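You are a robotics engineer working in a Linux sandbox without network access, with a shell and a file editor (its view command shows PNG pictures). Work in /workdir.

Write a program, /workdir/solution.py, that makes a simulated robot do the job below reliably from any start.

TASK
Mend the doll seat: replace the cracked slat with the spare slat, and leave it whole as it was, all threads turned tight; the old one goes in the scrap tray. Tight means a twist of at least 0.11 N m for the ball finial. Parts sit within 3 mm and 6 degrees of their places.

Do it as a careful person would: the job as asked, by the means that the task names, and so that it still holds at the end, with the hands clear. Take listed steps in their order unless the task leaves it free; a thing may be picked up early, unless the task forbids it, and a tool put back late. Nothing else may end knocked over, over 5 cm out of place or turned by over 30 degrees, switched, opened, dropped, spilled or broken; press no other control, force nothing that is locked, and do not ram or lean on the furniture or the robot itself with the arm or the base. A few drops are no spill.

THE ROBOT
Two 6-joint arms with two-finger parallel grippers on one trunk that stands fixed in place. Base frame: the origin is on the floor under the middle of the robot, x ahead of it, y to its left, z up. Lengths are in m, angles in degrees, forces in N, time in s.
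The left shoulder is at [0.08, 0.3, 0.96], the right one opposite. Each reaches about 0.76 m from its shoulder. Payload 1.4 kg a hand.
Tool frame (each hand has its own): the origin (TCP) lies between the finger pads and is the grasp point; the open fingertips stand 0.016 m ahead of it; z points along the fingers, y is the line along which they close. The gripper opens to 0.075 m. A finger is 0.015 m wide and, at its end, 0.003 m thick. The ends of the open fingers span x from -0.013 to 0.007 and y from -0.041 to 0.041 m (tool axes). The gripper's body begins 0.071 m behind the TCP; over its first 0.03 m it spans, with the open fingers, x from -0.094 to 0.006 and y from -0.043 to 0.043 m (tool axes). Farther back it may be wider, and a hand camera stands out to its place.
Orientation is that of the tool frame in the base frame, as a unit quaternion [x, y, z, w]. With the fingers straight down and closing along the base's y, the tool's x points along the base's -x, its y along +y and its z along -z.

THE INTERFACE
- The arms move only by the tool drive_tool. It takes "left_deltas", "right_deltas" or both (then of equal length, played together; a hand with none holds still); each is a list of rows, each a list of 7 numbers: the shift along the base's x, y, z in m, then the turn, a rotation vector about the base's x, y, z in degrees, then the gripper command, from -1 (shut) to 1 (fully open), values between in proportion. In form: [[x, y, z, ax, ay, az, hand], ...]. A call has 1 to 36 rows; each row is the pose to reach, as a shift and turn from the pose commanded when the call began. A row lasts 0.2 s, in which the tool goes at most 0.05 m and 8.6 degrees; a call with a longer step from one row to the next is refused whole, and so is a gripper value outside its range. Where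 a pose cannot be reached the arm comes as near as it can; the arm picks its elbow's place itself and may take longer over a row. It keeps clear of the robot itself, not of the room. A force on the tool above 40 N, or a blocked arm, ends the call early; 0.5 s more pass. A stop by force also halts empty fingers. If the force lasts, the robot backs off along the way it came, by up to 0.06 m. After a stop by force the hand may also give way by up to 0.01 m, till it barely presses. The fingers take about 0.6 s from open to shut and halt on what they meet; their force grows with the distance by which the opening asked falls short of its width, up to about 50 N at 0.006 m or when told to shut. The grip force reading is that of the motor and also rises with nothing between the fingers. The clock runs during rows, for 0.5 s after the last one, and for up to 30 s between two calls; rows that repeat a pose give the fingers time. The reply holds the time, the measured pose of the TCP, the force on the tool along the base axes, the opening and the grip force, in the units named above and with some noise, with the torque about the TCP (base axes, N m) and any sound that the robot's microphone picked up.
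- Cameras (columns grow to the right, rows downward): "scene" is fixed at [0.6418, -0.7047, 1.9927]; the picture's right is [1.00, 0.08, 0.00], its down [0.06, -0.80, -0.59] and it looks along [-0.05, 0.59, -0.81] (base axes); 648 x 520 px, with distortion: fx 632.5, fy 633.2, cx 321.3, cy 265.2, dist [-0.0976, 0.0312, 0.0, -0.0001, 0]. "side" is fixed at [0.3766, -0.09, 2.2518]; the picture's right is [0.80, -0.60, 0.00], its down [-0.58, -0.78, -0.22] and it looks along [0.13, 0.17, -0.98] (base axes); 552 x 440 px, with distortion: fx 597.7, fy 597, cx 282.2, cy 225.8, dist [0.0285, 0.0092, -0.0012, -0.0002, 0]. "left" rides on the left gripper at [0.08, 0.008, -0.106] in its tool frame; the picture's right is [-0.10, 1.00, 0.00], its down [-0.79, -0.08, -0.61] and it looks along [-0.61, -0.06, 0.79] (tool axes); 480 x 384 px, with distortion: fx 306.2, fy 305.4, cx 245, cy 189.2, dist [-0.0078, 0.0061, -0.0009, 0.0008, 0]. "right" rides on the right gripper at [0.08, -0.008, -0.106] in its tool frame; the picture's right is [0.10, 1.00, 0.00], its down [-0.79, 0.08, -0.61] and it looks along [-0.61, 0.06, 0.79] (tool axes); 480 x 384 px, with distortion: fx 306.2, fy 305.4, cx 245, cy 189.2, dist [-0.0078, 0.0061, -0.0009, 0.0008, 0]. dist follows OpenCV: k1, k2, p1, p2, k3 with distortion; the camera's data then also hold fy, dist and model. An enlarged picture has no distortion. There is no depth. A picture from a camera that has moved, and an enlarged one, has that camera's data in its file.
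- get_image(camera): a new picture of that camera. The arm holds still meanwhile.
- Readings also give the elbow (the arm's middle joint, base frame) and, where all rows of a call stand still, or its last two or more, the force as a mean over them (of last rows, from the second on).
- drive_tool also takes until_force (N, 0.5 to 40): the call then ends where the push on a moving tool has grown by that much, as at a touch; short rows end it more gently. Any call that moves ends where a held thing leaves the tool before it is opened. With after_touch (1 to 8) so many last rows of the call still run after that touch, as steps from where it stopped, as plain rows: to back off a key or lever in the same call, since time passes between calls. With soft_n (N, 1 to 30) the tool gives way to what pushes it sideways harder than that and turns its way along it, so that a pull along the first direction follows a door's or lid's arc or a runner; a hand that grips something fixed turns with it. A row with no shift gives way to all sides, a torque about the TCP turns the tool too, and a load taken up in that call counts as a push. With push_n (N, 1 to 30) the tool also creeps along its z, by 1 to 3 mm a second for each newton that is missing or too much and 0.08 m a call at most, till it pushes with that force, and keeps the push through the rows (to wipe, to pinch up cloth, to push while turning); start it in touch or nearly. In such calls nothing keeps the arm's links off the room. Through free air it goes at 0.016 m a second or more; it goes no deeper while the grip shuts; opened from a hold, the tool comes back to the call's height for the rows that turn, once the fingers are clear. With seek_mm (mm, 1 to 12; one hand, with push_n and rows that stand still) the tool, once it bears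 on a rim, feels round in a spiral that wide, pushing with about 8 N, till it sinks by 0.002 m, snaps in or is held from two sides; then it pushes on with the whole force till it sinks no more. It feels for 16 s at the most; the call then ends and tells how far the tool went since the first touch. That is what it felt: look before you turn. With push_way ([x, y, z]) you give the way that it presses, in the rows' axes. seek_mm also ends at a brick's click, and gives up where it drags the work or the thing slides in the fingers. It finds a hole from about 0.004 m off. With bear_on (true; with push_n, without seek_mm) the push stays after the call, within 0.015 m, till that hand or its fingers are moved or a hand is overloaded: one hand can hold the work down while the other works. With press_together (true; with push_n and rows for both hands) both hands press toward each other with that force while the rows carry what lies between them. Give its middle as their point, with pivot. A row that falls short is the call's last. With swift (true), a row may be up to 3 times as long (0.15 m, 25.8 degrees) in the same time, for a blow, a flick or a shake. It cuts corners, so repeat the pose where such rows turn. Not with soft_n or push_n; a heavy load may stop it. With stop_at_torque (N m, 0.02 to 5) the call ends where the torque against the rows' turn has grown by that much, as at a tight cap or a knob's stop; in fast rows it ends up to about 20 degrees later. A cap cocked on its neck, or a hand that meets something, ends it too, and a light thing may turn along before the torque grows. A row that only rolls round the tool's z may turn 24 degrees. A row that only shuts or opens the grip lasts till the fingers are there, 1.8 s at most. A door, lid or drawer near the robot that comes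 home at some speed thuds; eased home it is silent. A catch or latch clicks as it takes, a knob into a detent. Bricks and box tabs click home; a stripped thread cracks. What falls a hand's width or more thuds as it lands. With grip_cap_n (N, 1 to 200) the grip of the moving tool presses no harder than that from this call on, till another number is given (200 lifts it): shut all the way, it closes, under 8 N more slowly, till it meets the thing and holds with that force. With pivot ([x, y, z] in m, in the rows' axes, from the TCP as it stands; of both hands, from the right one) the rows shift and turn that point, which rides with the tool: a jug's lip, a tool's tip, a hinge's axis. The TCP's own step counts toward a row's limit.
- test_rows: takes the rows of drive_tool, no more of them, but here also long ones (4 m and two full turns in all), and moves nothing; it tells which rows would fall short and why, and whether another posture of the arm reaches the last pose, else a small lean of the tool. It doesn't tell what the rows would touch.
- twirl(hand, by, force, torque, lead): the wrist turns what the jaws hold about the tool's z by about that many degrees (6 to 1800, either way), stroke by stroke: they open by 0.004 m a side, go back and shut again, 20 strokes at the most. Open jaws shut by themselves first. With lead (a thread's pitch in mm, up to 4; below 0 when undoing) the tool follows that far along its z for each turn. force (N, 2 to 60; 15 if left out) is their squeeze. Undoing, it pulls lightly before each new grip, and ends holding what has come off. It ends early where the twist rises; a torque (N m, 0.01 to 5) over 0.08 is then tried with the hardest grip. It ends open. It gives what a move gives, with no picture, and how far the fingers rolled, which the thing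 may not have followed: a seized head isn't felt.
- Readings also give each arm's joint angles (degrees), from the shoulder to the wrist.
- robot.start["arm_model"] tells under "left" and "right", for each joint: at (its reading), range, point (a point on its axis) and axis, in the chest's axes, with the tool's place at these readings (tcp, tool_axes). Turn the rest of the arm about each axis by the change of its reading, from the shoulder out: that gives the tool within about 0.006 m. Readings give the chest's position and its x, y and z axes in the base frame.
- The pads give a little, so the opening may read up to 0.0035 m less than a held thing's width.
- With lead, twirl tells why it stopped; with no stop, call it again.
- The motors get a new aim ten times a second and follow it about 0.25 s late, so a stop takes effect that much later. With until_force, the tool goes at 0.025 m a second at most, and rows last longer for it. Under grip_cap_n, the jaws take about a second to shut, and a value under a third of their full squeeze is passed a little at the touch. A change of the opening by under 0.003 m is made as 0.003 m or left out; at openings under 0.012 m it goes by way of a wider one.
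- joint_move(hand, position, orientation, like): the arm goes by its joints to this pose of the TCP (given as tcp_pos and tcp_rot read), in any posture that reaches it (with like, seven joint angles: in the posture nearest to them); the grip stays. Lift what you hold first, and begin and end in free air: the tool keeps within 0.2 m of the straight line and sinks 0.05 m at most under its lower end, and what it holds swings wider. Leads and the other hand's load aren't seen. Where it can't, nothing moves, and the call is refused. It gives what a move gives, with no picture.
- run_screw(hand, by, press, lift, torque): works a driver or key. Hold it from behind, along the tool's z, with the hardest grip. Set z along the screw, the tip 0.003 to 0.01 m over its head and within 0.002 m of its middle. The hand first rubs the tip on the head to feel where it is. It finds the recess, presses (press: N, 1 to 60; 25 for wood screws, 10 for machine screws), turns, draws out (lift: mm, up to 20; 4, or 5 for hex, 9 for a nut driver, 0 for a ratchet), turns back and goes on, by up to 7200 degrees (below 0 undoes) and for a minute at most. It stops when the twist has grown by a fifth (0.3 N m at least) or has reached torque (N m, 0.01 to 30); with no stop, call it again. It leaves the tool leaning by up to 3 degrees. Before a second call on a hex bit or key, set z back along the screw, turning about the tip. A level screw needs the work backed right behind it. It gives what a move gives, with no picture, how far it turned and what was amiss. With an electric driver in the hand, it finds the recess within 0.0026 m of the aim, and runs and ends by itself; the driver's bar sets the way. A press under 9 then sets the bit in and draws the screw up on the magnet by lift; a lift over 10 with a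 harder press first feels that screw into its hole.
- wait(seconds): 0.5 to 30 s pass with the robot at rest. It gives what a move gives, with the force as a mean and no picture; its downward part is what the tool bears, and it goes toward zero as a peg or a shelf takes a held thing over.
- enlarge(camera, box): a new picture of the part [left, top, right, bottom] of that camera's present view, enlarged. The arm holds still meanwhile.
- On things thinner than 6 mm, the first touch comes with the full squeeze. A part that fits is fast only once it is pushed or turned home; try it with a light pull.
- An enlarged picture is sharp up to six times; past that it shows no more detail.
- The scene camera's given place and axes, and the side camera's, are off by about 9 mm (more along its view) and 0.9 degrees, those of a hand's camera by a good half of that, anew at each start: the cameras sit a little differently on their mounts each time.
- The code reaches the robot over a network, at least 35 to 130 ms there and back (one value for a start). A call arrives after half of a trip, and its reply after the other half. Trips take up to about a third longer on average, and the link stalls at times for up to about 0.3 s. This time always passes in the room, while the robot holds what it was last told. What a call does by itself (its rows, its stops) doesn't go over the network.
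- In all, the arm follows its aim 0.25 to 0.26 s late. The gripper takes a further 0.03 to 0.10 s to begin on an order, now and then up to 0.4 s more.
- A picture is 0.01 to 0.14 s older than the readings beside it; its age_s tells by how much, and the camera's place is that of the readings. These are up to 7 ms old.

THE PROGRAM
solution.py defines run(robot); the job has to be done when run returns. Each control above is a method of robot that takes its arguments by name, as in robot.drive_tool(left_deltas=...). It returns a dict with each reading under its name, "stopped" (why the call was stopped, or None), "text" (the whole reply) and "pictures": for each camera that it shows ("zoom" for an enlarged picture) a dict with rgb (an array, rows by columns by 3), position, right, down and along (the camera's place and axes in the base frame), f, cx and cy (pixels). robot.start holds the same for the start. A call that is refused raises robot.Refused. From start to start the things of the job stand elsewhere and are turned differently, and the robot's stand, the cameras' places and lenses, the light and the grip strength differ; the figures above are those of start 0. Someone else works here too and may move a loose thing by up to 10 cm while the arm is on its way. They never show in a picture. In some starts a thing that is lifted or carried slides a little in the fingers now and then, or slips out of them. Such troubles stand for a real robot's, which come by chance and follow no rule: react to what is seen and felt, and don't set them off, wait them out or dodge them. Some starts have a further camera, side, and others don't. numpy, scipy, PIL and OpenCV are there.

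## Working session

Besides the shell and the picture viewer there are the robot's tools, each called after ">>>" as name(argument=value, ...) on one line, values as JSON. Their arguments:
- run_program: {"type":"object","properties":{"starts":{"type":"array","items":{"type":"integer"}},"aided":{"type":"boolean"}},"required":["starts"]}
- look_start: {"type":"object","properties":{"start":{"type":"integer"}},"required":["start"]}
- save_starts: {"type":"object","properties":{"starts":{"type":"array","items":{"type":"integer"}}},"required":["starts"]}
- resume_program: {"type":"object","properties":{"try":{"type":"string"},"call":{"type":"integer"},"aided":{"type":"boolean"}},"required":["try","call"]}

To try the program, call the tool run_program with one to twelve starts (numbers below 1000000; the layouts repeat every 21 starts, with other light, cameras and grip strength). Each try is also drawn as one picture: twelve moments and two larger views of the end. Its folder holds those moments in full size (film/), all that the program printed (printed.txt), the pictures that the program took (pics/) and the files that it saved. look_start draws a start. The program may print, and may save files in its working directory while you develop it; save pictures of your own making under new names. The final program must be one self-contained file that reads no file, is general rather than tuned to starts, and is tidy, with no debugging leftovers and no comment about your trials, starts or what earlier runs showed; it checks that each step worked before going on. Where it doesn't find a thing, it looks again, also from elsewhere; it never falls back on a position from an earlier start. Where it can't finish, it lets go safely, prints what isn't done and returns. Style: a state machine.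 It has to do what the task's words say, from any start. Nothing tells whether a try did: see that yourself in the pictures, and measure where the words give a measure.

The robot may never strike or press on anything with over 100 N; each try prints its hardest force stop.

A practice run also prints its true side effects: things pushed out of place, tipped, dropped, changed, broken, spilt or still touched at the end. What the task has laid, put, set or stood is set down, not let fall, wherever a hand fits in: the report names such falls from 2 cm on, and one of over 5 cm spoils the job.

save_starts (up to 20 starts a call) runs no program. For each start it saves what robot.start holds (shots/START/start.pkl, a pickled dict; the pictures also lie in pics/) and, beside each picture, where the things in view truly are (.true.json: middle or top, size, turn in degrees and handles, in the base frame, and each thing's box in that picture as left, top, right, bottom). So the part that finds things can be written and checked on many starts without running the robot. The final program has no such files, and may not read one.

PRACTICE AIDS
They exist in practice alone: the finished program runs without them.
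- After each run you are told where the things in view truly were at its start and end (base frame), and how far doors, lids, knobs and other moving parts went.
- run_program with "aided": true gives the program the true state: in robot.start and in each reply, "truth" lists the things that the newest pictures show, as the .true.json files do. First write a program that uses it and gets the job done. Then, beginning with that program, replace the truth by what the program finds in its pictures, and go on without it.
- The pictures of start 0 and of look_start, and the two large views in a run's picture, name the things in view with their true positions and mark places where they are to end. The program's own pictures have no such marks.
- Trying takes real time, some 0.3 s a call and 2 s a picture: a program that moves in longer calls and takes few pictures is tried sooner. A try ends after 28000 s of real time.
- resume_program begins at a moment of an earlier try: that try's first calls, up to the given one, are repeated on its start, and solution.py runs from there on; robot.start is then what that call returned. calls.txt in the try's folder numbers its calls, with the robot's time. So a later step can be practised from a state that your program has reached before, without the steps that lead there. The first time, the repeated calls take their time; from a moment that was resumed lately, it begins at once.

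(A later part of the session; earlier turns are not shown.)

```bash
cd /workdir/dev; cat p5_scene.py p6_work.py
```

```text
# ---------------------------------------------------------------- the things on the table

PITCH = 1.0 * MM
BALL = np.array([0, 0, 0.0191])
STAND_TOP = 0.009
SEAT_TOP = TABLE + 0.211
SEATED, PARKED, HELD, SCRAPPED = "seated", "parked", "held", "scrapped"
JOLTS = [(x * 0.012, y * 0.012) for x, y in ((0, 1), (0, -1), (1, 0), (-1, 0))]
STANDING = spread(2, 2, 0.2, 0.5, 0.2, 2)

# width: between the pads; entry: height on the seat at which it engages; reach: from its middle to where it does
Kind = namedtuple("Kind", "shape width entry reach squeeze grips")


def bar_grips(height, choices):
    return [turn(z=sense) @ shift(-back, 0, height) @ fingers_down(0, pitch)
            for back, pitch in choices for sense in (0, 180)]


def ball_grip(yaw, pitch):
    return shift(*BALL) @ fingers_down(yaw, pitch) @ shift(0.001, 0, -0.007)


SLATS = Kind(SLAT, 0.008, 0.166, 0.062, 15, bar_grips(0.033, [(0.018, 10), (0.022, 20), (0.026, 0), (0.026, 30)]))
RAILS = Kind(RAIL, 0.022, 0.189, 0.072, 20, bar_grips(0.020, [(0.012, 10), (0.015, 20), (0.015, 30)]))
FINIALS = Kind(FINIAL, 0.0238, 0.189, 0.0, 20, [])


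class Missing(Trouble):
    """A thing is not where it was."""

    def __init__(self, thing):
        super().__init__(f"the {thing.name} is not where it was")
        self.thing = thing


class Thing(Body):
    """Something that stands on the table."""

    def __init__(self, name, shape, local, sigma=None):
        super().__init__(local, shape, sigma=sigma)
        self.name, self.status, self.known = name, PARKED, False


class Part(Thing):
    """A piece that comes off the seat."""

    def __init__(self, name, kind, home):
        super().__init__(name, kind.shape, home)
        self.kind, self.home, self.grip = kind, home, None

    def hang(self, status, parent, sigma):
        """Leave the part where it is, but let it go with another body from now on."""
        self.status, self.known = status, True
        self.place(self.world if parent is None else inverse(parent.world) @ self.world, parent, sigma)


class Scene:
    """Where everything is, kept up to date from the hands' cameras."""

    def __init__(self):
        self.seat = Thing("seat", FRAME, on_table(0, 0), spread(3, 3, 0.1, 0.1, 0.1, 2))
        self.stand = Thing("slat stand", STAND, on_table(0, 0), spread(1, 1, 0.1, 0.1, 0.1, 0.5))
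        self.tray = Thing("scrap tray", TRAY, on_table(0, 0), spread(3, 3, 0.1, 0.1, 0.1, 1.5))
        self.slats = [Part(f"{name} slat", SLATS, shift(z=0.064 + 0.034 * level))
                      for level, name in enumerate(("lowest", "middle", "top"))]
        self.rail = Part("top rail", RAILS, shift(z=0.166))
        self.finials = [Part(f"{name} finial", FINIALS, shift(x, 0, 0.180))
                        for name, x in (("first", -0.072), ("second", 0.072))]
        for part in (*self.slats, self.rail, *self.finials):
            self.put_home(part)
        self.spare = Part("spare slat", SLATS, shift(z=TABLE + STAND_TOP))
        self.spare.sigma = STANDING
        self.parts = [*self.slats, self.rail, *self.finials, self.spare]

    @property
    def things(self):
        """Everything whose place is known."""
        return [thing for thing in (self.seat, self.stand, self.tray, *self.parts)
                if (self.seat if thing.status == SEATED else thing).known]

    def group(self, root):
        return [root] + [part for part in self.parts if part.parent is root]

    def put_home(self, part, height=None):
        part.status = SEATED
        local = part.home if height is None else shift(z=height - part.home[2, 3]) @ part.home
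        rise = 2.0 if part.kind is FINIALS else 0.5
        part.place(local, self.seat, spread(0.3, 0.3, rise, 0.3, 0.3, 0.3))

    def put_aside(self, part):
        x, y = carry(inverse(self.stand.world), part.world[:3, 3])[:2]
        on_stand = abs(x) < 0.11 and abs(y) < 0.14
        level = on_table(*part.world[:2, 3], heading(part.world)) @ shift(z=STAND_TOP * on_stand)
        part.place(level)
        part.hang(PARKED, None, STANDING)

    def on_seat(self, part):
        return inverse(self.seat.world) @ part.world

    def held(self, arm):
        return [part for part in self.parts if part.parent is arm.body]

    def best_fit(self, trials, bodies, target, enough):
        """Run trials, each of which sets up and gives a fit, and keep the poses of the one that suits the target best."""
        before, best = [(body, body.local) for body in bodies], None
        for trial in trials:
            for body, local in before:
                body.local = local
            fit = trial()
            found, expected = fit.support(*target)
            score = fit.score(target) + 0.3 * fit.score()
            if best is None or score > best[0]:
                best = score, fit, found, expected, [body.local for body in bodies]
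            if found >= enough * expected and best[1] is fit:
                break
        for body, local in zip(bodies, best[4]):
            body.local = local
        return best[1:4]

    def look(self, arm, target, details=(), blur=8.0):
        """Fit the hand and the things to a new picture, and to enlargements round (body, point, zoom) details."""
        shot, things, hand = arm.shoot(), self.things, arm.body
        hand.place(arm.tool, sigma=arm.uncertainty())
        for thing in things:
            if thing.status == PARKED:
                thing.expected = thing.local
        views, before = [shot.view(hand)], [(body, body.local) for body in things + [hand]]

        def trial(x, y, width):
            hand.local = hand.expected @ shift(x, y)
            return Fit(views, things, width)

        starts = [(0, 0, blur), (0, 0, 4.0), (0, 0, 24.0)] + [(x, y, 10.0) for x, y in JOLTS]
        fit, found, expected = self.best_fit([partial(trial, *start) for start in starts], things + [hand],
                                             self.group(target), 0.75)
        if expected >= 12 and found < 0.45 * expected:
            show(fit, self, arm)  # dev
            for body, local in before:
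                body.local = local
            raise Missing(target)
        if details:
            views += [arm.shoot(views[0].box(carry(body.world, point), zoom)).view(hand) for body, point, zoom in details]
            fit = Fit(views, things, 5.0)
        arm.believe(hand.world, shot.angles)
        show(fit, self, arm)  # dev
        return fit

    def find(self, root, shots, least):
        """Search these pictures for a thing with at least so many edge points; tells whether it is there."""
        root.known = False
        group, others, sigma = self.group(root), self.things, root.sigma
        tools = [shot.tool() for shot in shots]
        views = [shot.view(tool) for shot, tool in zip(shots, tools)]
        options = [(*guess, view) for view in views for guess in guesses(view, root, group, others, 3)]
        options.sort(key=lambda option: -option[0])

        def trial(frame, view):
            root.place(frame, sigma=spread(25, 25, 0.1, 0.1, 0.1, 12))
            return Fit([view], group + others, 16.0)

        before = [(body, body.local) for body in group + others]
        fit, found, expected = self.best_fit([partial(trial, *option[1:]) for option in options[:8]],
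                                             group + others + tools, group, 2)
        note("find", root.name, found, expected, views.index(fit.views[0]))  # dev
        root.known = found >= max(least, 0.6 * expected)
        if root.known:
            shot = shots[views.index(fit.views[0])]
            shot.arm.believe(fit.views[0].camera.parent.world, shot.angles)
        else:
            for body, local in before:
                body.local = local
        root.place(root.local, sigma=sigma)
        return root.known

    def adjust(self, shots, blur):
        """Make the arms' errors and the places of the large things agree with all these pictures."""
        roots, sightings = [thing for thing in (self.seat, self.stand, self.tray) if thing.known], []
        for shot in shots:
            tool, before = shot.tool(), [(thing, thing.local) for thing in self.things]
            fit = Fit([shot.view(tool)], self.things, blur)
            for root in roots:
                found, expected = fit.support(*self.group(root))
                if found >= max(40, 0.65 * expected):
                    sightings.append((shot, root, inverse(root.world) @ tool.world))
            for thing, local in before:
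                thing.local = local
        arms, frames = list(dict.fromkeys(shot.arm for shot in shots)), [root.local for root in roots]

        def misfit(values):
            errors, moves = values[:9 * len(arms)].reshape(-1, 9), values[9 * len(arms):].reshape(-1, 3)
            for arm, error in zip(arms, errors):
                error = arm.likely_errors @ error
                arm.error, arm.offset = error[:6], error[6:]
            for root, frame, (x, y, yaw) in zip(roots, frames, moves):
                root.local = frame @ shift(0.03 * x, 0.03 * y) @ turn(z=6 * yaw)
            return np.concatenate([values] + [gap(shot.arm.forward(shot.angles)[0], root.world @ tool)
                                              / spread(3, 3, 3, 0.6, 0.6, 0.6) for shot, root, tool in sightings])

        result = least_squares(misfit, np.zeros(9 * len(arms) + 3 * len(roots)), loss="soft_l1", f_scale=2, max_nfev=12)
        misfit(result.x)
        covariance = np.linalg.inv(result.jac.T @ result.jac)
        for at, arm in zip(range(0, 99, 9), arms):
            arm.doubt = arm.likely_errors @ covariance[at:at + 9, at:at + 9] @ arm.likely_errors.T
        note("adjust", len(sightings), round(result.cost, 1))  # dev

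    def clearance(self, tool, opening, load=(), ignore=()):
        """The gap that the hand at this pose, with its (part, grip) load, leaves to everything else."""
        hand = Body(tool, WRIST)
        movers = [hand, *hand_pieces(hand, opening)] + [Body(inverse(grip), part.shape, hand) for part, grip in load]
        skipped = [part for part, _ in load] + list(ignore)
        return clearance(movers, [thing for thing in self.things if thing not in skipped] + [Body(np.eye(4), TRUNK)])


# ---------------------------------------------------------------- working with one hand

def azimuth(arm, position):
    out = position - arm.chain.points[0]
    return np.arctan2(out[1], out[0]) / DEG


def raised(frame, height):
    return shift(z=height) @ frame


def sideways(miss, reach):
    """How far a miss in place and heading puts the worse end of a thing off."""
    return np.linalg.norm(miss[:2]) + reach * abs(miss[5])


class Worker:
    """What one hand can do with the parts, checked by its camera."""

    def __init__(self, arm, scene):
        self.arm, self.scene = arm, scene

    def look(self, *details, blur=8.0):
        return self.scene.look(self.arm, *details, blur=blur)

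    def load(self):
        return [(part, inverse(part.local)) for part in self.scene.held(self.arm)]

    def tool_for(self, body, goal):
        """The tool pose that takes this body, which goes with the hand, to the goal."""
        return goal @ inverse(body.world) @ self.arm.body.world

    # ---- getting about

    def aloft(self, tool):
        """A reachable pose over this one from which the hand and its load pass over the seat."""
        arm = self.arm
        out = turn(z=azimuth(arm, tool[:3, 3]))
        position = tool[:3, 3] + out[:3, 0] * max(0.0, 0.22 - np.linalg.norm((tool[:3, 3] - arm.chain.points[0])[:2]))
        hanging = np.concatenate([[[0, 0, 0.02]]] + [carry(part.local, solid.points)
                                                     for part in self.scene.held(arm) for solid in part.shape])
        for lean in range(0, 60, 3):
            frame = out @ turn(y=-lean) @ inverse(out) @ pose(matrix=tool[:3, :3])
            height = max(position[2], SEAT_TOP + 0.02 - carry(frame, hanging)[:, 2].min())
            frame[:3, 3] = *position[:2], height
            if arm.room(frame) > 4:
                return frame
        raise Trouble(f"the {arm.side} arm cannot get over the seat")

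    def travel(self, goal):
        """Go up, across and down to the goal, and find out where the hand has got to."""
        arm, above = self.arm, self.aloft(goal)
        path = arm.plan([self.aloft(arm.tool)], 0.12)
        over = arm.angles_for(above)
        count = int(np.abs(over - path[-1]).max() / (6 * DEG)) + 1
        path += list(np.linspace(path[-1], over, count + 1)[1:]) + arm.plan([goal], 0.12, over)
        arm.go(path)
        return self.look(blur=16.0)

    def align(self, body, goal, tolerance, reach=0.0, details=(), rise=1.5 * MM):
        """Bring the hand, or the part in it, to a pose that follows what the camera sees."""
        arm = self.arm
        for _ in range(14):
            miss = gap(body.world, goal())
            off, lean = sideways(miss, reach), np.linalg.norm(miss[3:5]) / DEG
            note("align", mmdeg(miss))  # dev
            if off < tolerance and abs(miss[2]) < rise and lean < 2.0:
                return True
            if off > 5 * MM or abs(miss[2]) > 4 * MM or lean > 2.0:
                arm.move(self.tool_for(body, goal()), speed=0.04)
            else:
                jacobian = arm.chain.forward(arm.motors())[1]
                jacobian[:3] += np.cross(jacobian[3:].T, body.world[:3, 3] - arm.body.world[:3, 3]).T
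                rows, joints = [0, 1, 5], [3, 4, 5]
                if abs(miss[2]) > 0.7 * rise:
                    rows, joints = rows + [2], joints + [1]
                change = np.zeros(6)
                change[joints] = np.linalg.solve(jacobian[np.ix_(rows, joints)], (miss * [1, 1, 1, 0, 0, reach > 0])[rows])
                arm.nudge(change)
            self.look(*details, blur=5.0)
        return False

    # ---- taking and setting down

    def suits(self, part, grip, frames):
        """Whether the hand reaches the part in these poses by this grip without touching anything else."""
        tools = [frame @ grip for frame in frames]
        return all(self.arm.room(raised(tool, rise)) > 4 for tool in tools for rise in (0, 0.012)) and all(
            self.scene.clearance(tool, part.kind.width + 0.018, ignore=[part]) > 2.5 * MM for tool in tools)

    def take(self, part, grip):
        """Grip the part where it is."""
        arm = self.arm
        arm.set_opening(part.kind.width + 0.018)
        self.travel(raised(part.world @ grip, 0.03))
        self.align(arm.body, lambda: raised(part.world @ grip, 0.025), 3 * MM, rise=8 * MM)
        arm.move(part.world @ grip, speed=0.05)
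        self.look()
        self.align(arm.body, lambda: part.world @ grip, 1.0 * MM, 0.03)
        self.clasp(part, part.kind.squeeze)
        part.grip = grip
        self.look()
        self.hold(part)

    def clasp(self, part, force):
        if abs(self.arm.close(force) - part.kind.width + 1.5 * MM) > 3.5 * MM:
            raise Trouble(f"the {part.name} is not between the fingers")

    def hold(self, part):
        part.hang(HELD, self.arm.body, spread(1, 0.5, 1, 1, 1.5, 1))

    def measure(self, part):
        """Look closely at how the part lies in the fingers."""
        self.hold(part)
        self.look(*self.details(part))
        self.hold(part)

    def details(self, part):
        if part.kind is FINIALS:
            return [(part, (0, 0, 0.004), 4)]
        return [(part, (end * part.kind.reach, 0, 0.008), 3) for end in (-1, 1)]

    def draw_out(self, part):
        """Lift the part in the hand straight off the seat."""
        scene, arm = self.scene, self.arm
        while scene.on_seat(part)[2, 3] < part.kind.entry + 4 * MM:
            height = scene.on_seat(part)[2, 3]
            step = min(0.04, part.kind.entry + 9 * MM - height)
            arm.move(self.tool_for(part, scene.seat.world @ raised(part.home, height + step - part.home[2, 3])), speed=0.03)
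            self.look(blur=12.0)
            note("out", mmdeg(gap(part.home, scene.on_seat(part)))); tr(arm.link, part.name[-4:], "frame")  # dev
            if scene.on_seat(part)[2, 3] < height + step / 3:
                raise Trouble(f"the {part.name} does not come out")

    def places(self, part):
        """Poses in which the part could stand aside, the better ones first."""
        stand = self.scene.stand.world
        if part.kind is FINIALS:
            spots = [(x, 0.28, 0) for x in (0.1, 0.03, -0.04)] + [(0.092, y, STAND_TOP) for y in (-0.12, -0.06, 0)]
            yaws = (0, 45, -45, 90, -90)
            return [shift(*carry(stand, spot)) @ turn(z=azimuth(self.arm, carry(stand, spot)) + yaw)
                    for spot in spots for yaw in yaws]
        lanes = [(x, y, 0) for y in (0.228, 0.174) for x in (0.04, 0, 0.08)]
        lanes += [(x, y, STAND_TOP) for y in (0.122, 0.06, -0.122) for x in (0, -0.02, 0.02)]
        return [stand @ shift(*lane) @ turn(z=sense) for lane in lanes for sense in (0, 180)]

    def place_for(self, part, grip):
        """The first free place where this grip can set the part down and take it again."""
        others = [other for other in self.scene.parts if other.status == PARKED and other is not part]
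        for place in self.places(part):
            probe = [Body(place, part.shape)]
            if (clearance(probe, others) > 0.03 and clearance(probe, [self.scene.seat]) > 0.03
                    and self.suits(part, grip, [place, raised(place, 0.04)])
                    and self.scene.clearance(raised(place, 0.012) @ grip, part.kind.width + 0.045, ignore=[part]) > 8 * MM
                    and self.arm.permits([raised(place, 0.1) @ grip, place @ grip])):
                return place
        return None

    def set_down(self, part, place):
        """Stand the part in the hand at this place and let go of it."""
        arm, stand = self.arm, self.scene.stand
        local = inverse(stand.world) @ place
        self.travel(self.tool_for(part, raised(place, 0.025)))
        self.measure(part)
        self.align(part, lambda: raised(stand.world @ local, 0.008), 4 * MM, rise=4 * MM)
        arm.move(self.tool_for(part, stand.world @ local), speed=0.02)
        self.look()
        for _ in range(3):
            height = gap(stand.world @ local, part.world)[2]
            note("down", mmdeg(gap(stand.world @ local, part.world)))  # dev
            if height < 1 * MM:
                break
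            arm.sink(height + 1 * MM)
            self.look()
        arm.set_opening(part.kind.width + 0.018)
        self.scene.put_aside(part)
        arm.move(raised(arm.tool, 0.03), speed=0.06)
        return self.look()

    # ---- putting parts into the seat

    def enter(self, part, home):
        """Start the part in the hand into its grooves or on to its studs."""
        arm, scene, kind = self.arm, self.scene, part.kind

        def over(height):
            return scene.seat.world @ raised(home, kind.entry + height - home[2, 3])

        self.travel(self.tool_for(part, over(0.012)))
        self.measure(part)
        for attempt in range(6):
            arm.move(self.tool_for(part, over(0.004)), speed=0.02)
            self.look(*self.details(part))
            self.align(part, lambda: over(0.003), 0.3 * MM, kind.reach, self.details(part))
            tr(arm.link, part.name[-4:], "frame")  # dev
            arm.sink(scene.on_seat(part)[2, 3] - kind.entry + 5 * MM)
            self.look(*self.details(part))
            note("sunk", mmdeg(gap(over(0), part.world))); tr(arm.link, part.name[-4:], "frame")  # dev
            if scene.on_seat(part)[2, 3] < kind.entry - 1.3 * MM:
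                return
            arm.move(self.tool_for(part, over(0.01)), speed=0.02)
            self.measure(part)
        raise Trouble(f"the {part.name} does not go in")

    def slide_home(self, part, home):
        """Lower the entered part to its place and let go of it."""
        arm, scene = self.arm, self.scene
        for _ in range(8):
            height = scene.on_seat(part)[2, 3] - home[2, 3]
            note("home", mmdeg(gap(home, scene.on_seat(part)))); tr(arm.link, part.name[-4:], "frame")  # dev
            if height < 1.0 * MM:
                break
            arm.move(self.tool_for(part, scene.seat.world @ raised(home, max(height - 0.04, -1.5 * MM))), speed=0.03)
            self.look(blur=10.0)
        else:
            raise Trouble(f"the {part.name} sticks on its way down")
        arm.set_opening(part.kind.width + 0.018)
        scene.put_home(part)
        arm.move(raised(arm.tool, 0.03), speed=0.06)
        return self.look()

    # ---- threads

    def sweep(self, finial):
        """The pitch of the hand that gives the longest stroke round this finial, with the stroke's two headings."""
        arm, seat, best = self.arm, self.scene.seat.world, None
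        frames = [shift(*raised(seat @ finial.home, rise)[:3, 3]) for rise in (0, 0.018)]
        middle = azimuth(arm, frames[0][:3, 3])
        for pitch in (0, 10, 20, 30, 36):
            half = 0
            while half < 85 and all(arm.room(frame @ ball_grip(middle + side * (half + 5), pitch)) > 3
                                    for frame in frames for side in (-1, 0, 1)):
                half += 5
            if best is None or half > best[0] + 5:
                best = half, pitch
        if best[0] < 15:
            raise Trouble(f"the {finial.name} is out of reach")
        return best[1], middle - best[0], middle + best[0]

    def round_ball(self, finial, pitch, first, last, rise=0.0):
        """Tool poses round the finial's upright axis from one heading to another."""
        centre, count = finial.world[:3, 3], int(abs(last - first) / 7.4) + 1
        return [shift(*centre) @ shift(z=rise * part) @ ball_grip(first + (last - first) * part, pitch)
                for part in np.arange(1, count + 1) / count]

    def surround(self, finial, pitch, yaw):
        """Have the open fingers about the ball; gives the finial's height on the seat."""
        self.align(self.arm.body, lambda: shift(*finial.world[:3, 3]) @ ball_grip(yaw, pitch), 1.5 * MM, rise=2.5 * MM)
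        finial.expected = raised(finial.home, finial.local[2, 3] - finial.home[2, 3])
        return finial.local[2, 3]

    def unscrew(self, finial):
        """Turn the finial off its stud; ends with it in the hand."""
        arm, scene = self.arm, self.scene
        pitch, first, last = self.sweep(finial)
        lead = PITCH * (last - first) / 360
        arm.set_opening(0.04)
        self.travel(shift(*finial.world[:3, 3]) @ shift(z=0.03) @ ball_grip(first, pitch))
        before = 0.0
        for stroke in range(int(0.012 / lead)):
            height = self.surround(finial, pitch, first)
            note("height", round(height * 1e3, 2), pitch, last - first)  # dev
            stuck = height < finial.home[2, 3] + 0.3 * MM and height < before + lead / 3 or stroke == 0
            self.clasp(finial, 35 if stuck else 20)
            press = np.array([0, 0, -12.0 if stuck else -2.0])
            if stuck:
                arm.move(*self.round_ball(finial, pitch, first, first + 1), push=press, rest=2)
            arm.move(*self.round_ball(finial, pitch, first, last, lead), push=press)
            if height + lead > 0.1859 or (height > 0.183 and height < before + lead / 3):
                finial.local = raised(finial.local, lead)
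                self.look()
                seated = finial.local[2, 3]
                self.hold(finial)
                arm.move(raised(arm.tool, 0.006), speed=0.02)
                self.look(blur=12.0)
                note("lift", mmdeg(gap(finial.home, scene.on_seat(finial)))); tr(arm.link, "finial", "frame")  # dev
                if scene.on_seat(finial)[2, 3] > seated + 2 * MM:
                    finial.local = finial.local @ turn(z=last - heading(finial.world))
                    self.hold(finial)
                    return
                arm.move(raised(arm.tool, -0.005), speed=0.02)
                scene.put_home(finial, seated)
            arm.set_opening(0.037)
            arm.move(*self.round_ball(finial, pitch, last, first))
            self.look()
            before = height
        raise Trouble(f"the {finial.name} does not come off")
```

```bash
cd /workdir/dev; for f in dbg.py xdev.py x2.py e20.py e21.py ds.py t14.py t15.py fake.py mont.py; do echo "#### $f"; cat $f; done; ls ../runs ../shots/0 ../shots/0/pics; cat ../shots/0/pics/000_scene.true.json
```

```text
#### dbg.py
def draw(fit,view,scale=2,maps=False):
    im=view.rgb
    if maps: im=np.dstack([view.maps[RED]+view.maps[WOOD],view.maps[GREEN]+view.maps[WOOD]*.6,view.maps[IVORY]*.6])*255
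    im=cv2.resize(im.clip(0,255).astype(np.uint8)[...,::-1],None,fx=scale,fy=scale,interpolation=cv2.INTER_CUBIC)
    for o in (fit.outlines if fit else []):
        if o.view is not view: continue
        P=(view.project(carry(o.body.world,o.points))+.5)*scale-.5;m,s=o.pull(1.0)
        for p,k,b in zip(P,s,o.border):
            cv2.circle(im,tuple((p*8).round().astype(int)),8,((0,255,0) if b else (255,255,0)) if k>.5 else (0,0,255),-1,cv2.LINE_AA,3)
    if view.screens:
        g=np.stack(np.meshgrid(np.arange(0,view.size[0],3),np.arange(0,view.size[1],3)),-1)
        m=(view.cast([],g.reshape(-1,2))[1]==HAND).reshape(g.shape[:2]).astype(np.uint8)
        for c in cv2.findContours(m,cv2.RETR_LIST,cv2.CHAIN_APPROX_NONE)[0]: cv2.polylines(im,[(c*3*scale).astype(np.int32)],True,(255,0,255),1)
    return im
#### xdev.py
import pickle,io,base64,time,traceback
np.set_printoptions(precision=2,suppress=True,linewidth=200)
def mmdeg(e): return np.r_[e[:3]*1e3,e[3:]/DEG].round(2)
NOW=[0];SHOT=[0];DRAW=[True];PROF={}
def log(*a):
    with open('log.txt','a') as f: print(*a,file=f)
def note(*a): log(f'{NOW[0]:.0f}',*a)
def show(fit,scene,arm):
    SHOT[0]+=1;n=arm.link.robot.n
    if DRAW[0]:
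        ims=[cv2.resize(draw(fit,v,1),(480,384)) for v in fit.views];cv2.imwrite(f'f{n:04d}.jpg',np.hstack(ims))
    names=[('seat',scene.seat),('stand',scene.stand),('tray',scene.tray)]+[(p.name.replace(' ','')[:6],p) for p in scene.parts]
    S=[(k,*fit.support(b)) for k,b in names]
    log(f'      look#{n}',(arm.error/DEG).round(1),'seat',(scene.seat.world[:2,3]*1e3).round(),round(heading(scene.seat.world)),' '.join(f'{k}:{a}/{b}' for k,a,b in S if b))
def rep(tag,a): log(tag,NOW[0],a.side,(a.tool[:3,3]*1e3).round(1),'F',a.reading('force'),'M',a.reading('moment'),'op',a.opening,a.reading('grasp_force'))
def keep(name,arm,box=None):
    p=arm.link.picture(arm.side,box)
    pickle.dump(dict(pic=dict(p),tool=arm.tool,mount=arm.mount,opening=arm.opening,neutral=arm.neutral,read={k:v for k,v in arm.link.readings.items() if k not in('pictures','text')}),open(name+'.pkl','wb'))
    cv2.imwrite(name+'.png',p['rgb'][...,::-1])
def szoom(link,name,P,half=54,cam='scene'):
    p=link.robot.get_image(camera=cam)['pictures'][cam]
    L=carry(inverse(camera_pose(p)),P);u,v=L[:2]/L[2]*p['f']+[p['cx'],p['cy']];h,w=p['rgb'].shape[:2];hv=half*h/w
    u=np.clip(u,half,w-half);v=np.clip(v,hv,h-hv);z=link.picture(cam,[u-half,v-hv,u+half,v+hv]);cv2.imwrite(name+'.png',z['rgb'][...,::-1])
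def _names(): return {id(v):k for k,v in globals().items() if isinstance(v,type) and v.__module__==Body.__module__ or k in('FRAME','RAIL','SLAT','FINIAL','STAND','TRAY','SLATS','RAILS','FINIALS')}
class Counter:
    def __init__(s,r,n=0): s.r=r;s.n=n;s.start=r.start;s.Refused=r.Refused;s.truth=[]
    def __getattr__(s,k):
        def f(**a):
            s.n+=1;t=time.time();r=getattr(s.r,k)(**a);e=PROF.setdefault(k,[0,0]);e[0]+=1;e[1]=round(e[1]+time.time()-t,1)
            NOW[0]=r.get('time_s',NOW[0])
            if k=='get_image': s.truth=r.get('truth',[])
            for key in r:
                if key not in KEYS and r[key] is not None and not key.startswith(('left_','right_')) and not any(w in key for w in('joints allow','taken','every row','times;')): log('   REPLY',s.n,key,str(r[key])[:200])
            return r
        return f
KEYS={'time_s','pictures','text','truth','chest position','chest axes'}
def checkpoint(job,tag=''):
    N=_names();rb=job.link.robot
    class P(pickle.Pickler):
        def persistent_id(s,o): return 'robot' if o is rb else N.get(id(o))
    job.link.readings={k:v for k,v in job.link.readings.items() if k!='pictures'}
    with open(f'cp_{rb.n}.pkl','wb') as f: P(f).dump(job)
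    log(f'## cp {rb.n} {tag} t={job.link.readings["time_s"]}')
def restore(robot):
    rb=Counter(robot,CP_N)
    class U(pickle.Unpickler):
        def persistent_load(s,k): return rb if k=='robot' else globals()[k]
    return U(io.BytesIO(base64.b64decode(CP))).load()
def tr(link,*names):
    r=[(t['name'][:7],*(np.array(t['centre'])*1e3).round().astype(int).tolist(),t['yaw'],t['tilt']) for t in link.robot.truth if any(n in t['name'] for n in names) and 'centre' in t]
    if r: log('      truth',*r)

def dump(name,arm,box=None):
    p=arm.link.picture(arm.side,box);p=dict(p)
    pickle.dump(dict(pic=p,side=arm.side,tool=arm.tool,motors=arm.motors(),error=arm.error,mount=arm.mount,opening=arm.opening,neutral=arm.neutral,truth=arm.link.robot.truth),open(name+'.pkl','wb'))
#### x2.py
class Job:
    def __init__(s,robot):
        s.link=link=Link(robot);s.scene=sc=Scene();s.left=Worker(Arm(link,'left'),sc);s.right=Worker(Arm(link,'right'),sc);L=s.left.arm
        T={t['name']:t for t in robot.start['truth']}
        for b,n in((sc.seat,'top rail'),(sc.stand,'slat stand'),(sc.tray,'scrap')):
            t=T[n];b.place(on_table(*t.get('centre',t.get('top'))[:2],t['yaw']),None,b.sigma)
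        L.move(shift(0.33,0.3,0.97)@fingers_down(0,10),shift(0.38,0.45,0.9)@fingers_down(30,10));print(L.calibrate(),L.mount[:3,3]*1e3)
        L.move(shift(0.33,0.3,0.99)@fingers_down(0,15));s.left.look(blur=24)
    def off(s,p):
        W=s.left;sc=s.scene
        if p.kind is FINIALS: W.unscrew(p)
        else: W.take(p,next(g for g in p.kind.grips if W.suits(p,g,[p.world,raised(p.world,p.kind.entry-p.home[2,3])])))
        W.draw_out(p)
    def park(s,p):
        W=s.left;pl=W.place_for(p,inverse(p.local));note('place',mmdeg(gap(np.eye(4),inverse(s.scene.stand.world)@pl)));W.set_down(p,pl);tr(s.link,p.name[-4:])
#### e20.py
def run(robot):
    j=Job(Counter(robot));sc=j.scene;t0=time.time()
    for p in(*sc.finials,sc.rail,*sc.slats[::-1]):
        note('=====',p.name);j.off(p);checkpoint(j,p.name+' out')
        if p is not sc.slats[0]: j.park(p);checkpoint(j,p.name+' parked')
    print(time.time()-t0,PROF)
#### e21.py
def run(robot):
    link=Link(Counter(robot));sc=Scene();W=Worker(Arm(link,'left'),sc);V=Worker(Arm(link,'right'),sc);L=W.arm;R=V.arm;DRAW[0]=False
    T={t['name']:t for t in robot.start['truth']}
    pickle.dump({k:v for k,v in robot.start.items() if k!='pictures'},open('start.pkl','wb'))
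    for b,n in((sc.seat,'top rail'),(sc.stand,'slat stand'),(sc.tray,'scrap')):
        t=T[n];b.place(on_table(*t.get('centre',t.get('top'))[:2],t['yaw']),None,b.sigma)
    def at(w,az,r,z,yaw,pitch=0):
        a=w.arm;g=w.aloft(shift(*a.chain.points[0][:2],z)@turn(z=az)@shift(r)@fingers_down(yaw,pitch))
        q0=a.motors();q=a.angles_for(g);n=int(np.abs(q-q0).max()/(6*DEG))+1;a.go(list(np.linspace(q0,q,n+1)[1:]))
    L.move(W.aloft(raised(L.tool,.1)));R.move(V.aloft(raised(R.tool,.1)))
    for i,p in enumerate([(40,.34,.98,0),(45,.33,1.02,-95),(20,.28,1.03,-55),(-20,.27,1.03,0),(-15,.3,1.02,95)]):
        at(W,*p);dump(f's{i}',L)
        if i in(0,4): log(L.calibrate(),L.mount[:3,3]*1e3)
    for i,p in enumerate([(20,.36,1.0,0),(15,.38,1.0,50)]):
        at(V,*p);dump(f'r{i}',R);log(R.calibrate(),R.mount[:3,3]*1e3)
    at(V,0,.3,1.0,0)
    W.look(blur=24);L.set_opening(.037)
    for k,f in enumerate(sc.finials):
        pitch,a,b=W.sweep(f);G=lambda y,dz:shift(*raised(sc.seat.world@f.home,dz)[:3,3])@ball_grip(y,pitch)
        W.travel(G(a,.03))
        for i,y in enumerate((a,(a+b)/2,b)):
            L.move(G(y,.012));dump(f'f{k}{i}',L);v=L.view(Body(L.tool));dump(f'z{k}{i}',L,v.box(carry(sc.seat.world@f.home,[0,0,.012]),3.5))
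    g=SLATS.grips[0];P=raised(sc.stand.world@shift(0,.06,.009),.02)@g
    try: W.travel(P);dump('t0',L)
    except Trouble as e: log(e)
#### ds.py
import sys,pickle,glob,os,time
for f in 'p1_geom p2_shapes dims p3_vision p4_arm p5_scene p6_work dbg'.split(): exec(open(f'/workdir/dev/{f}.py').read())
from mont import mont
np.set_printoptions(precision=2,suppress=True,linewidth=200)
def mmdeg(e): return np.r_[e[:3]*1e3,e[3:]/DEG].round(2)
def note(*a): pass
def show(*a): pass
def load(s,name,run='018'):
    d=f'/workdir/runs/{run}_start{s}/';D_=pickle.load(open(d+name+'.pkl','rb'));st=pickle.load(open(d+'start.pkl','rb'))
    sc=Scene();T={t['name']:t for t in st['truth']};T.update({t['name']:t for t in D_['truth']})
    for b,n in((sc.seat,'top rail'),(sc.stand,'slat stand'),(sc.tray,'scrap')):
        t=T[n];b.place(on_table(*t.get('centre',t.get('top'))[:2],t['yaw']),None,b.sigma)
    return sc,D_
def mkview(D_,tool,mount=None):
    return View(D_['pic'],Body(D_['mount'] if mount is None else mount,parent=tool),D_['neutral'],hand_pieces(tool,D_['opening'])+[Body(np.eye(4),TRUNK)])
STARTS=[0,1,2,3,4,5,6,7,9,10,11,12]
#### t14.py
from ds import *
class RB:
    def __init__(s,st): s.start=st
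def arms(s):
    st=pickle.load(open(f'../shots/{s}/start.pkl','rb'));l=Link(RB(st));A={k:Arm(l,k) for k in('left','right')};S={}
    for n in 's0 s1 s2 s3 s4 r0 r1'.split():
        d=load(s,n)[1];S[n]=Shot(A[d['side']],d['motors'],d['opening'],d['pic'])
    for k in A: A[k].calibrate([x for x in S.values() if x.arm is A[k]])
    return A,S
if __name__=='__main__':
  for s in STARTS:
    A,S=arms(s);true=load(s,'s0')[0];sc=Scene();o=[];t0=time.time()
    for nm,root,grp,names,per in(('stand',sc.stand,[sc.stand],'s1 s2 s4',180),('seat',sc.seat,[sc.seat,*sc.parts[:-1]],'s1 s2 s3 s4',360),('tray',sc.tray,[sc.tray],'r0 r1',180)):
        root.local=on_table(0,0);T=getattr(true,nm).world
        for n in names.split():
            G=guesses(S[n].view(S[n].tool()),root,grp,[],4)
            e=[(np.linalg.norm((f-T)[:2,3])*1e3,abs(wrap(heading(f)-heading(T),per))) for _,f in G];k=min(range(4),key=lambda i:e[i][0]+2*e[i][1])
            o.append(f'{n}:{G[0][0]:.0f}#{k}({e[k][0]:.0f},{e[k][1]:.0f})')
        o.append('|')
    print(s,*o,f'{time.time()-t0:.1f}')
#### t15.py
from t14 import *
import ds
L=[];ds.note=lambda *a:L.append(a[1:])
REF=pickle.load(open('ref.pkl','rb'))
for s in STARTS:
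    A,S=arms(s);true=load(s,'s0')[0];sc=Scene();t0=time.time();L.clear();sh=list(S.values())
    sc.find(sc.stand,sh[:5],60);sc.find(sc.seat,sh[:5],60);sc.find(sc.tray,sh[5:],40);sc.adjust(sh,20);sc.adjust(sh,10);sc.find(sc.spare,sh[:5],10)
    e=[(round(np.linalg.norm((a.world-b.world)[:2,3])*1e3),round(wrap(heading(a.world)-heading(b.world),180))) for a,b in((sc.seat,true.seat),(sc.stand,true.stand),(sc.tray,true.tray))]
    print(s,L,e,(inverse(sc.stand.world)@sc.spare.world)[:2,3]*1e3,A['left'].error/DEG,f'{time.time()-t0:.1f}')
#### fake.py
# offline planning check on all layouts
import sys,pickle
exec(open('/workdir/solution.py').read())
from ortho import things,get
class Fake:
    class Refused(Exception): pass
    def __init__(s,n): s.start=pickle.load(open(f'/workdir/shots/{n}/start.pkl','rb'))
def world(n):
    rb=Fake(n);link=Link(rb);sc=Scene();W=Worker(Arm(link,'left'),sc);R=Worker(Arm(link,'right'),sc);T=things(n)
    for b,k in((sc.seat,'top rail'),(sc.stand,'slat stand'),(sc.tray,'scrap')):
        t=get(T,k);b.place(on_table(*t.get('centre',t.get('top'))[:2],t['yaw']),None,b.sigma)
    W.arm.permits=lambda tools:all(np.hypot(t[0,3]-.06,t[1,3]-.3)>(.19 if azimuth(W.arm,t[:3,3])<35 else .225) for t in tools)
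    R.arm.permits=lambda tools:True
    return sc,W,R
if __name__=='__main__':
  for n in range(21):
    sc,W,R=world(n);o=[];t0=time.time()
    for p in(*sc.finials,sc.rail,*sc.slats[::-1]):
        if p.kind is FINIALS:
            pitch,a,b=W.sweep(p);g=ball_grip(0,pitch);tag=f'p{pitch}w{b-a:.0f}'
        else:
            k=next((i for i,g in enumerate(p.kind.grips) if W.suits(p,g,[p.world,raised(p.world,p.kind.entry-p.home[2,3])])),None);tag=f'g{k}';g=p.kind.grips[k or 0]
        if p is sc.slats[0]: o.append(tag);break
        pl=W.place_for(p,g)
        if pl is None: o.append(tag+' NONE');p.place(shift(5));continue
        q=inverse(sc.stand.world)@pl;o.append(f'{tag}({q[0,3]*1e3:.0f},{q[1,3]*1e3:.0f},{heading(q):.0f})');p.place(pl);sc.put_aside(p)
    print(n,*o,f'{time.time()-t0:.1f}')
#### mont.py
import sys,cv2,numpy as np
def mont(files,out,cols=3,scale=1.0,label=True):
    ims=[]
    for f in files:
        im=cv2.imread(f) if isinstance(f,str) else f
        if scale!=1: im=cv2.resize(im,None,fx=scale,fy=scale,interpolation=cv2.INTER_AREA if scale<1 else cv2.INTER_CUBIC)
        if label and isinstance(f,str): cv2.putText(im,f.split('/')[-1][:-4],(4,16),0,0.55,(0,255,255),1)
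        ims.append(im)
    H=max(i.shape[0] for i in ims);W=max(i.shape[1] for i in ims)
    ims=[cv2.copyMakeBorder(i,0,H-i.shape[0],0,W-i.shape[1],0) for i in ims]
    cols=min(cols,len(ims))
    while len(ims)%cols: ims.append(np.zeros_like(ims[0]))
    cv2.imwrite(out,np.vstack([np.hstack(ims[i:i+cols]) for i in range(0,len(ims),cols)]))
if __name__=='__main__':
    mont(sys.argv[3:],'/workdir/v/a.png',int(sys.argv[1]),float(sys.argv[2]))
../runs:
003_start7
004_start7
005_start18
006_start5
007_start5
008_start8
009_start5
009_start8
010_start8
011_start8
012_start8
013_start8
014_start8
015_start12
015_start17
015_start3
015_start8
016_start17
017_start14
017_start3
017_start5
017_start8
018_start0
018_start1
018_start10
018_start11
018_start12
018_start2
018_start3
018_start4
018_start5
018_start6
018_start7
018_start9
019_start3
019_start6

../shots/0:
pics
start.pkl

../shots/0/pics:
000_left.json
000_left.png
000_left.true.json
000_right.json
000_right.png
000_right.true.json
000_scene.json
000_scene.png
000_scene.true.json
000_side.json
000_side.png
000_side.true.json
{"time_s": 0.0, "things": [{"name": "doll seat frame", "centre": [0.509, 0.222, 0.815], "size": [0.164, 0.144, 0.189], "yaw": 30.0, "tilt": 0, "foot_top_z": [0.72, 0.909], "box": [256, 192, 343, 291]}, {"name": "spare slat", "centre": [0.203, 0.344, 0.746], "size": [0.131, 0.008, 0.034], "yaw": -63.0, "tilt": 0, "foot_top_z": [0.729, 0.763], "box": [180, 186, 198, 231]}, {"name": "back slat", "centre": [0.479, 0.273, 0.835], "size": [0.131, 0.008, 0.034], "yaw": 30.0, "tilt": 0, "foot_top_z": [0.818, 0.852], "box": [268, 201, 313, 225]}, {"name": "back slat", "centre": [0.479, 0.273, 0.869], "size": [0.131, 0.008, 0.034], "yaw": 30.0, "tilt": 0, "foot_top_z": [0.852, 0.886], "box": [268, 195, 313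, 216]}, {"name": "top rail", "centre": [0.479, 0.273, 0.903], "size": [0.168, 0.022, 0.032], "yaw": 30.0, "tilt": 0, "foot_top_z": [0.886, 0.919], "box": [254, 183, 323, 214]}, {"name": "ball finial", "centre": [0.417, 0.237, 0.916], "size": [0.024, 0.023, 0.031], "yaw": 30.0, "tilt": 0, "foot_top_z": [0.9, 0.931], "box": [254, 194, 264, 208]}, {"name": "ball finial", "centre": [0.542, 0.309, 0.916], "size": [0.024, 0.023, 0.031], "yaw": 30.0, "tilt": 0, "foot_top_z": [0.9, 0.931], "box": [312, 175, 322, 188]}, {"name": "cracked slat", "centre": [0.479, 0.273, 0.801], "size": [0.131, 0.008, 0.034], "yaw": 30.0, "tilt": 0, "foot_top_z": [0.784, 0.818], "box": [269, 210, 313, 234]}, {"name": "scrap", "top": [0.683, -0.094, 0.724], "size": [0.194, 0.144], "yaw": -41.0}, {"name": "slat stand", "centre": [0.23, 0.358, 0.73], "size": [0.22, 0.28, 0.021], "yaw": -63.0, "tilt": 0, "foot_top_z": [0.72, 0.741], "box": [155, 175, 258, 258]}, {"name": "scrap tray", "centre": [0.683, -0.094, 0.737], "size": [0.2, 0.15, 0.035], "yaw": -41.0, "tilt": 0, "foot_top_z": [0.72, 0.755], "box": [311, 327, 422, 434]}]}
```

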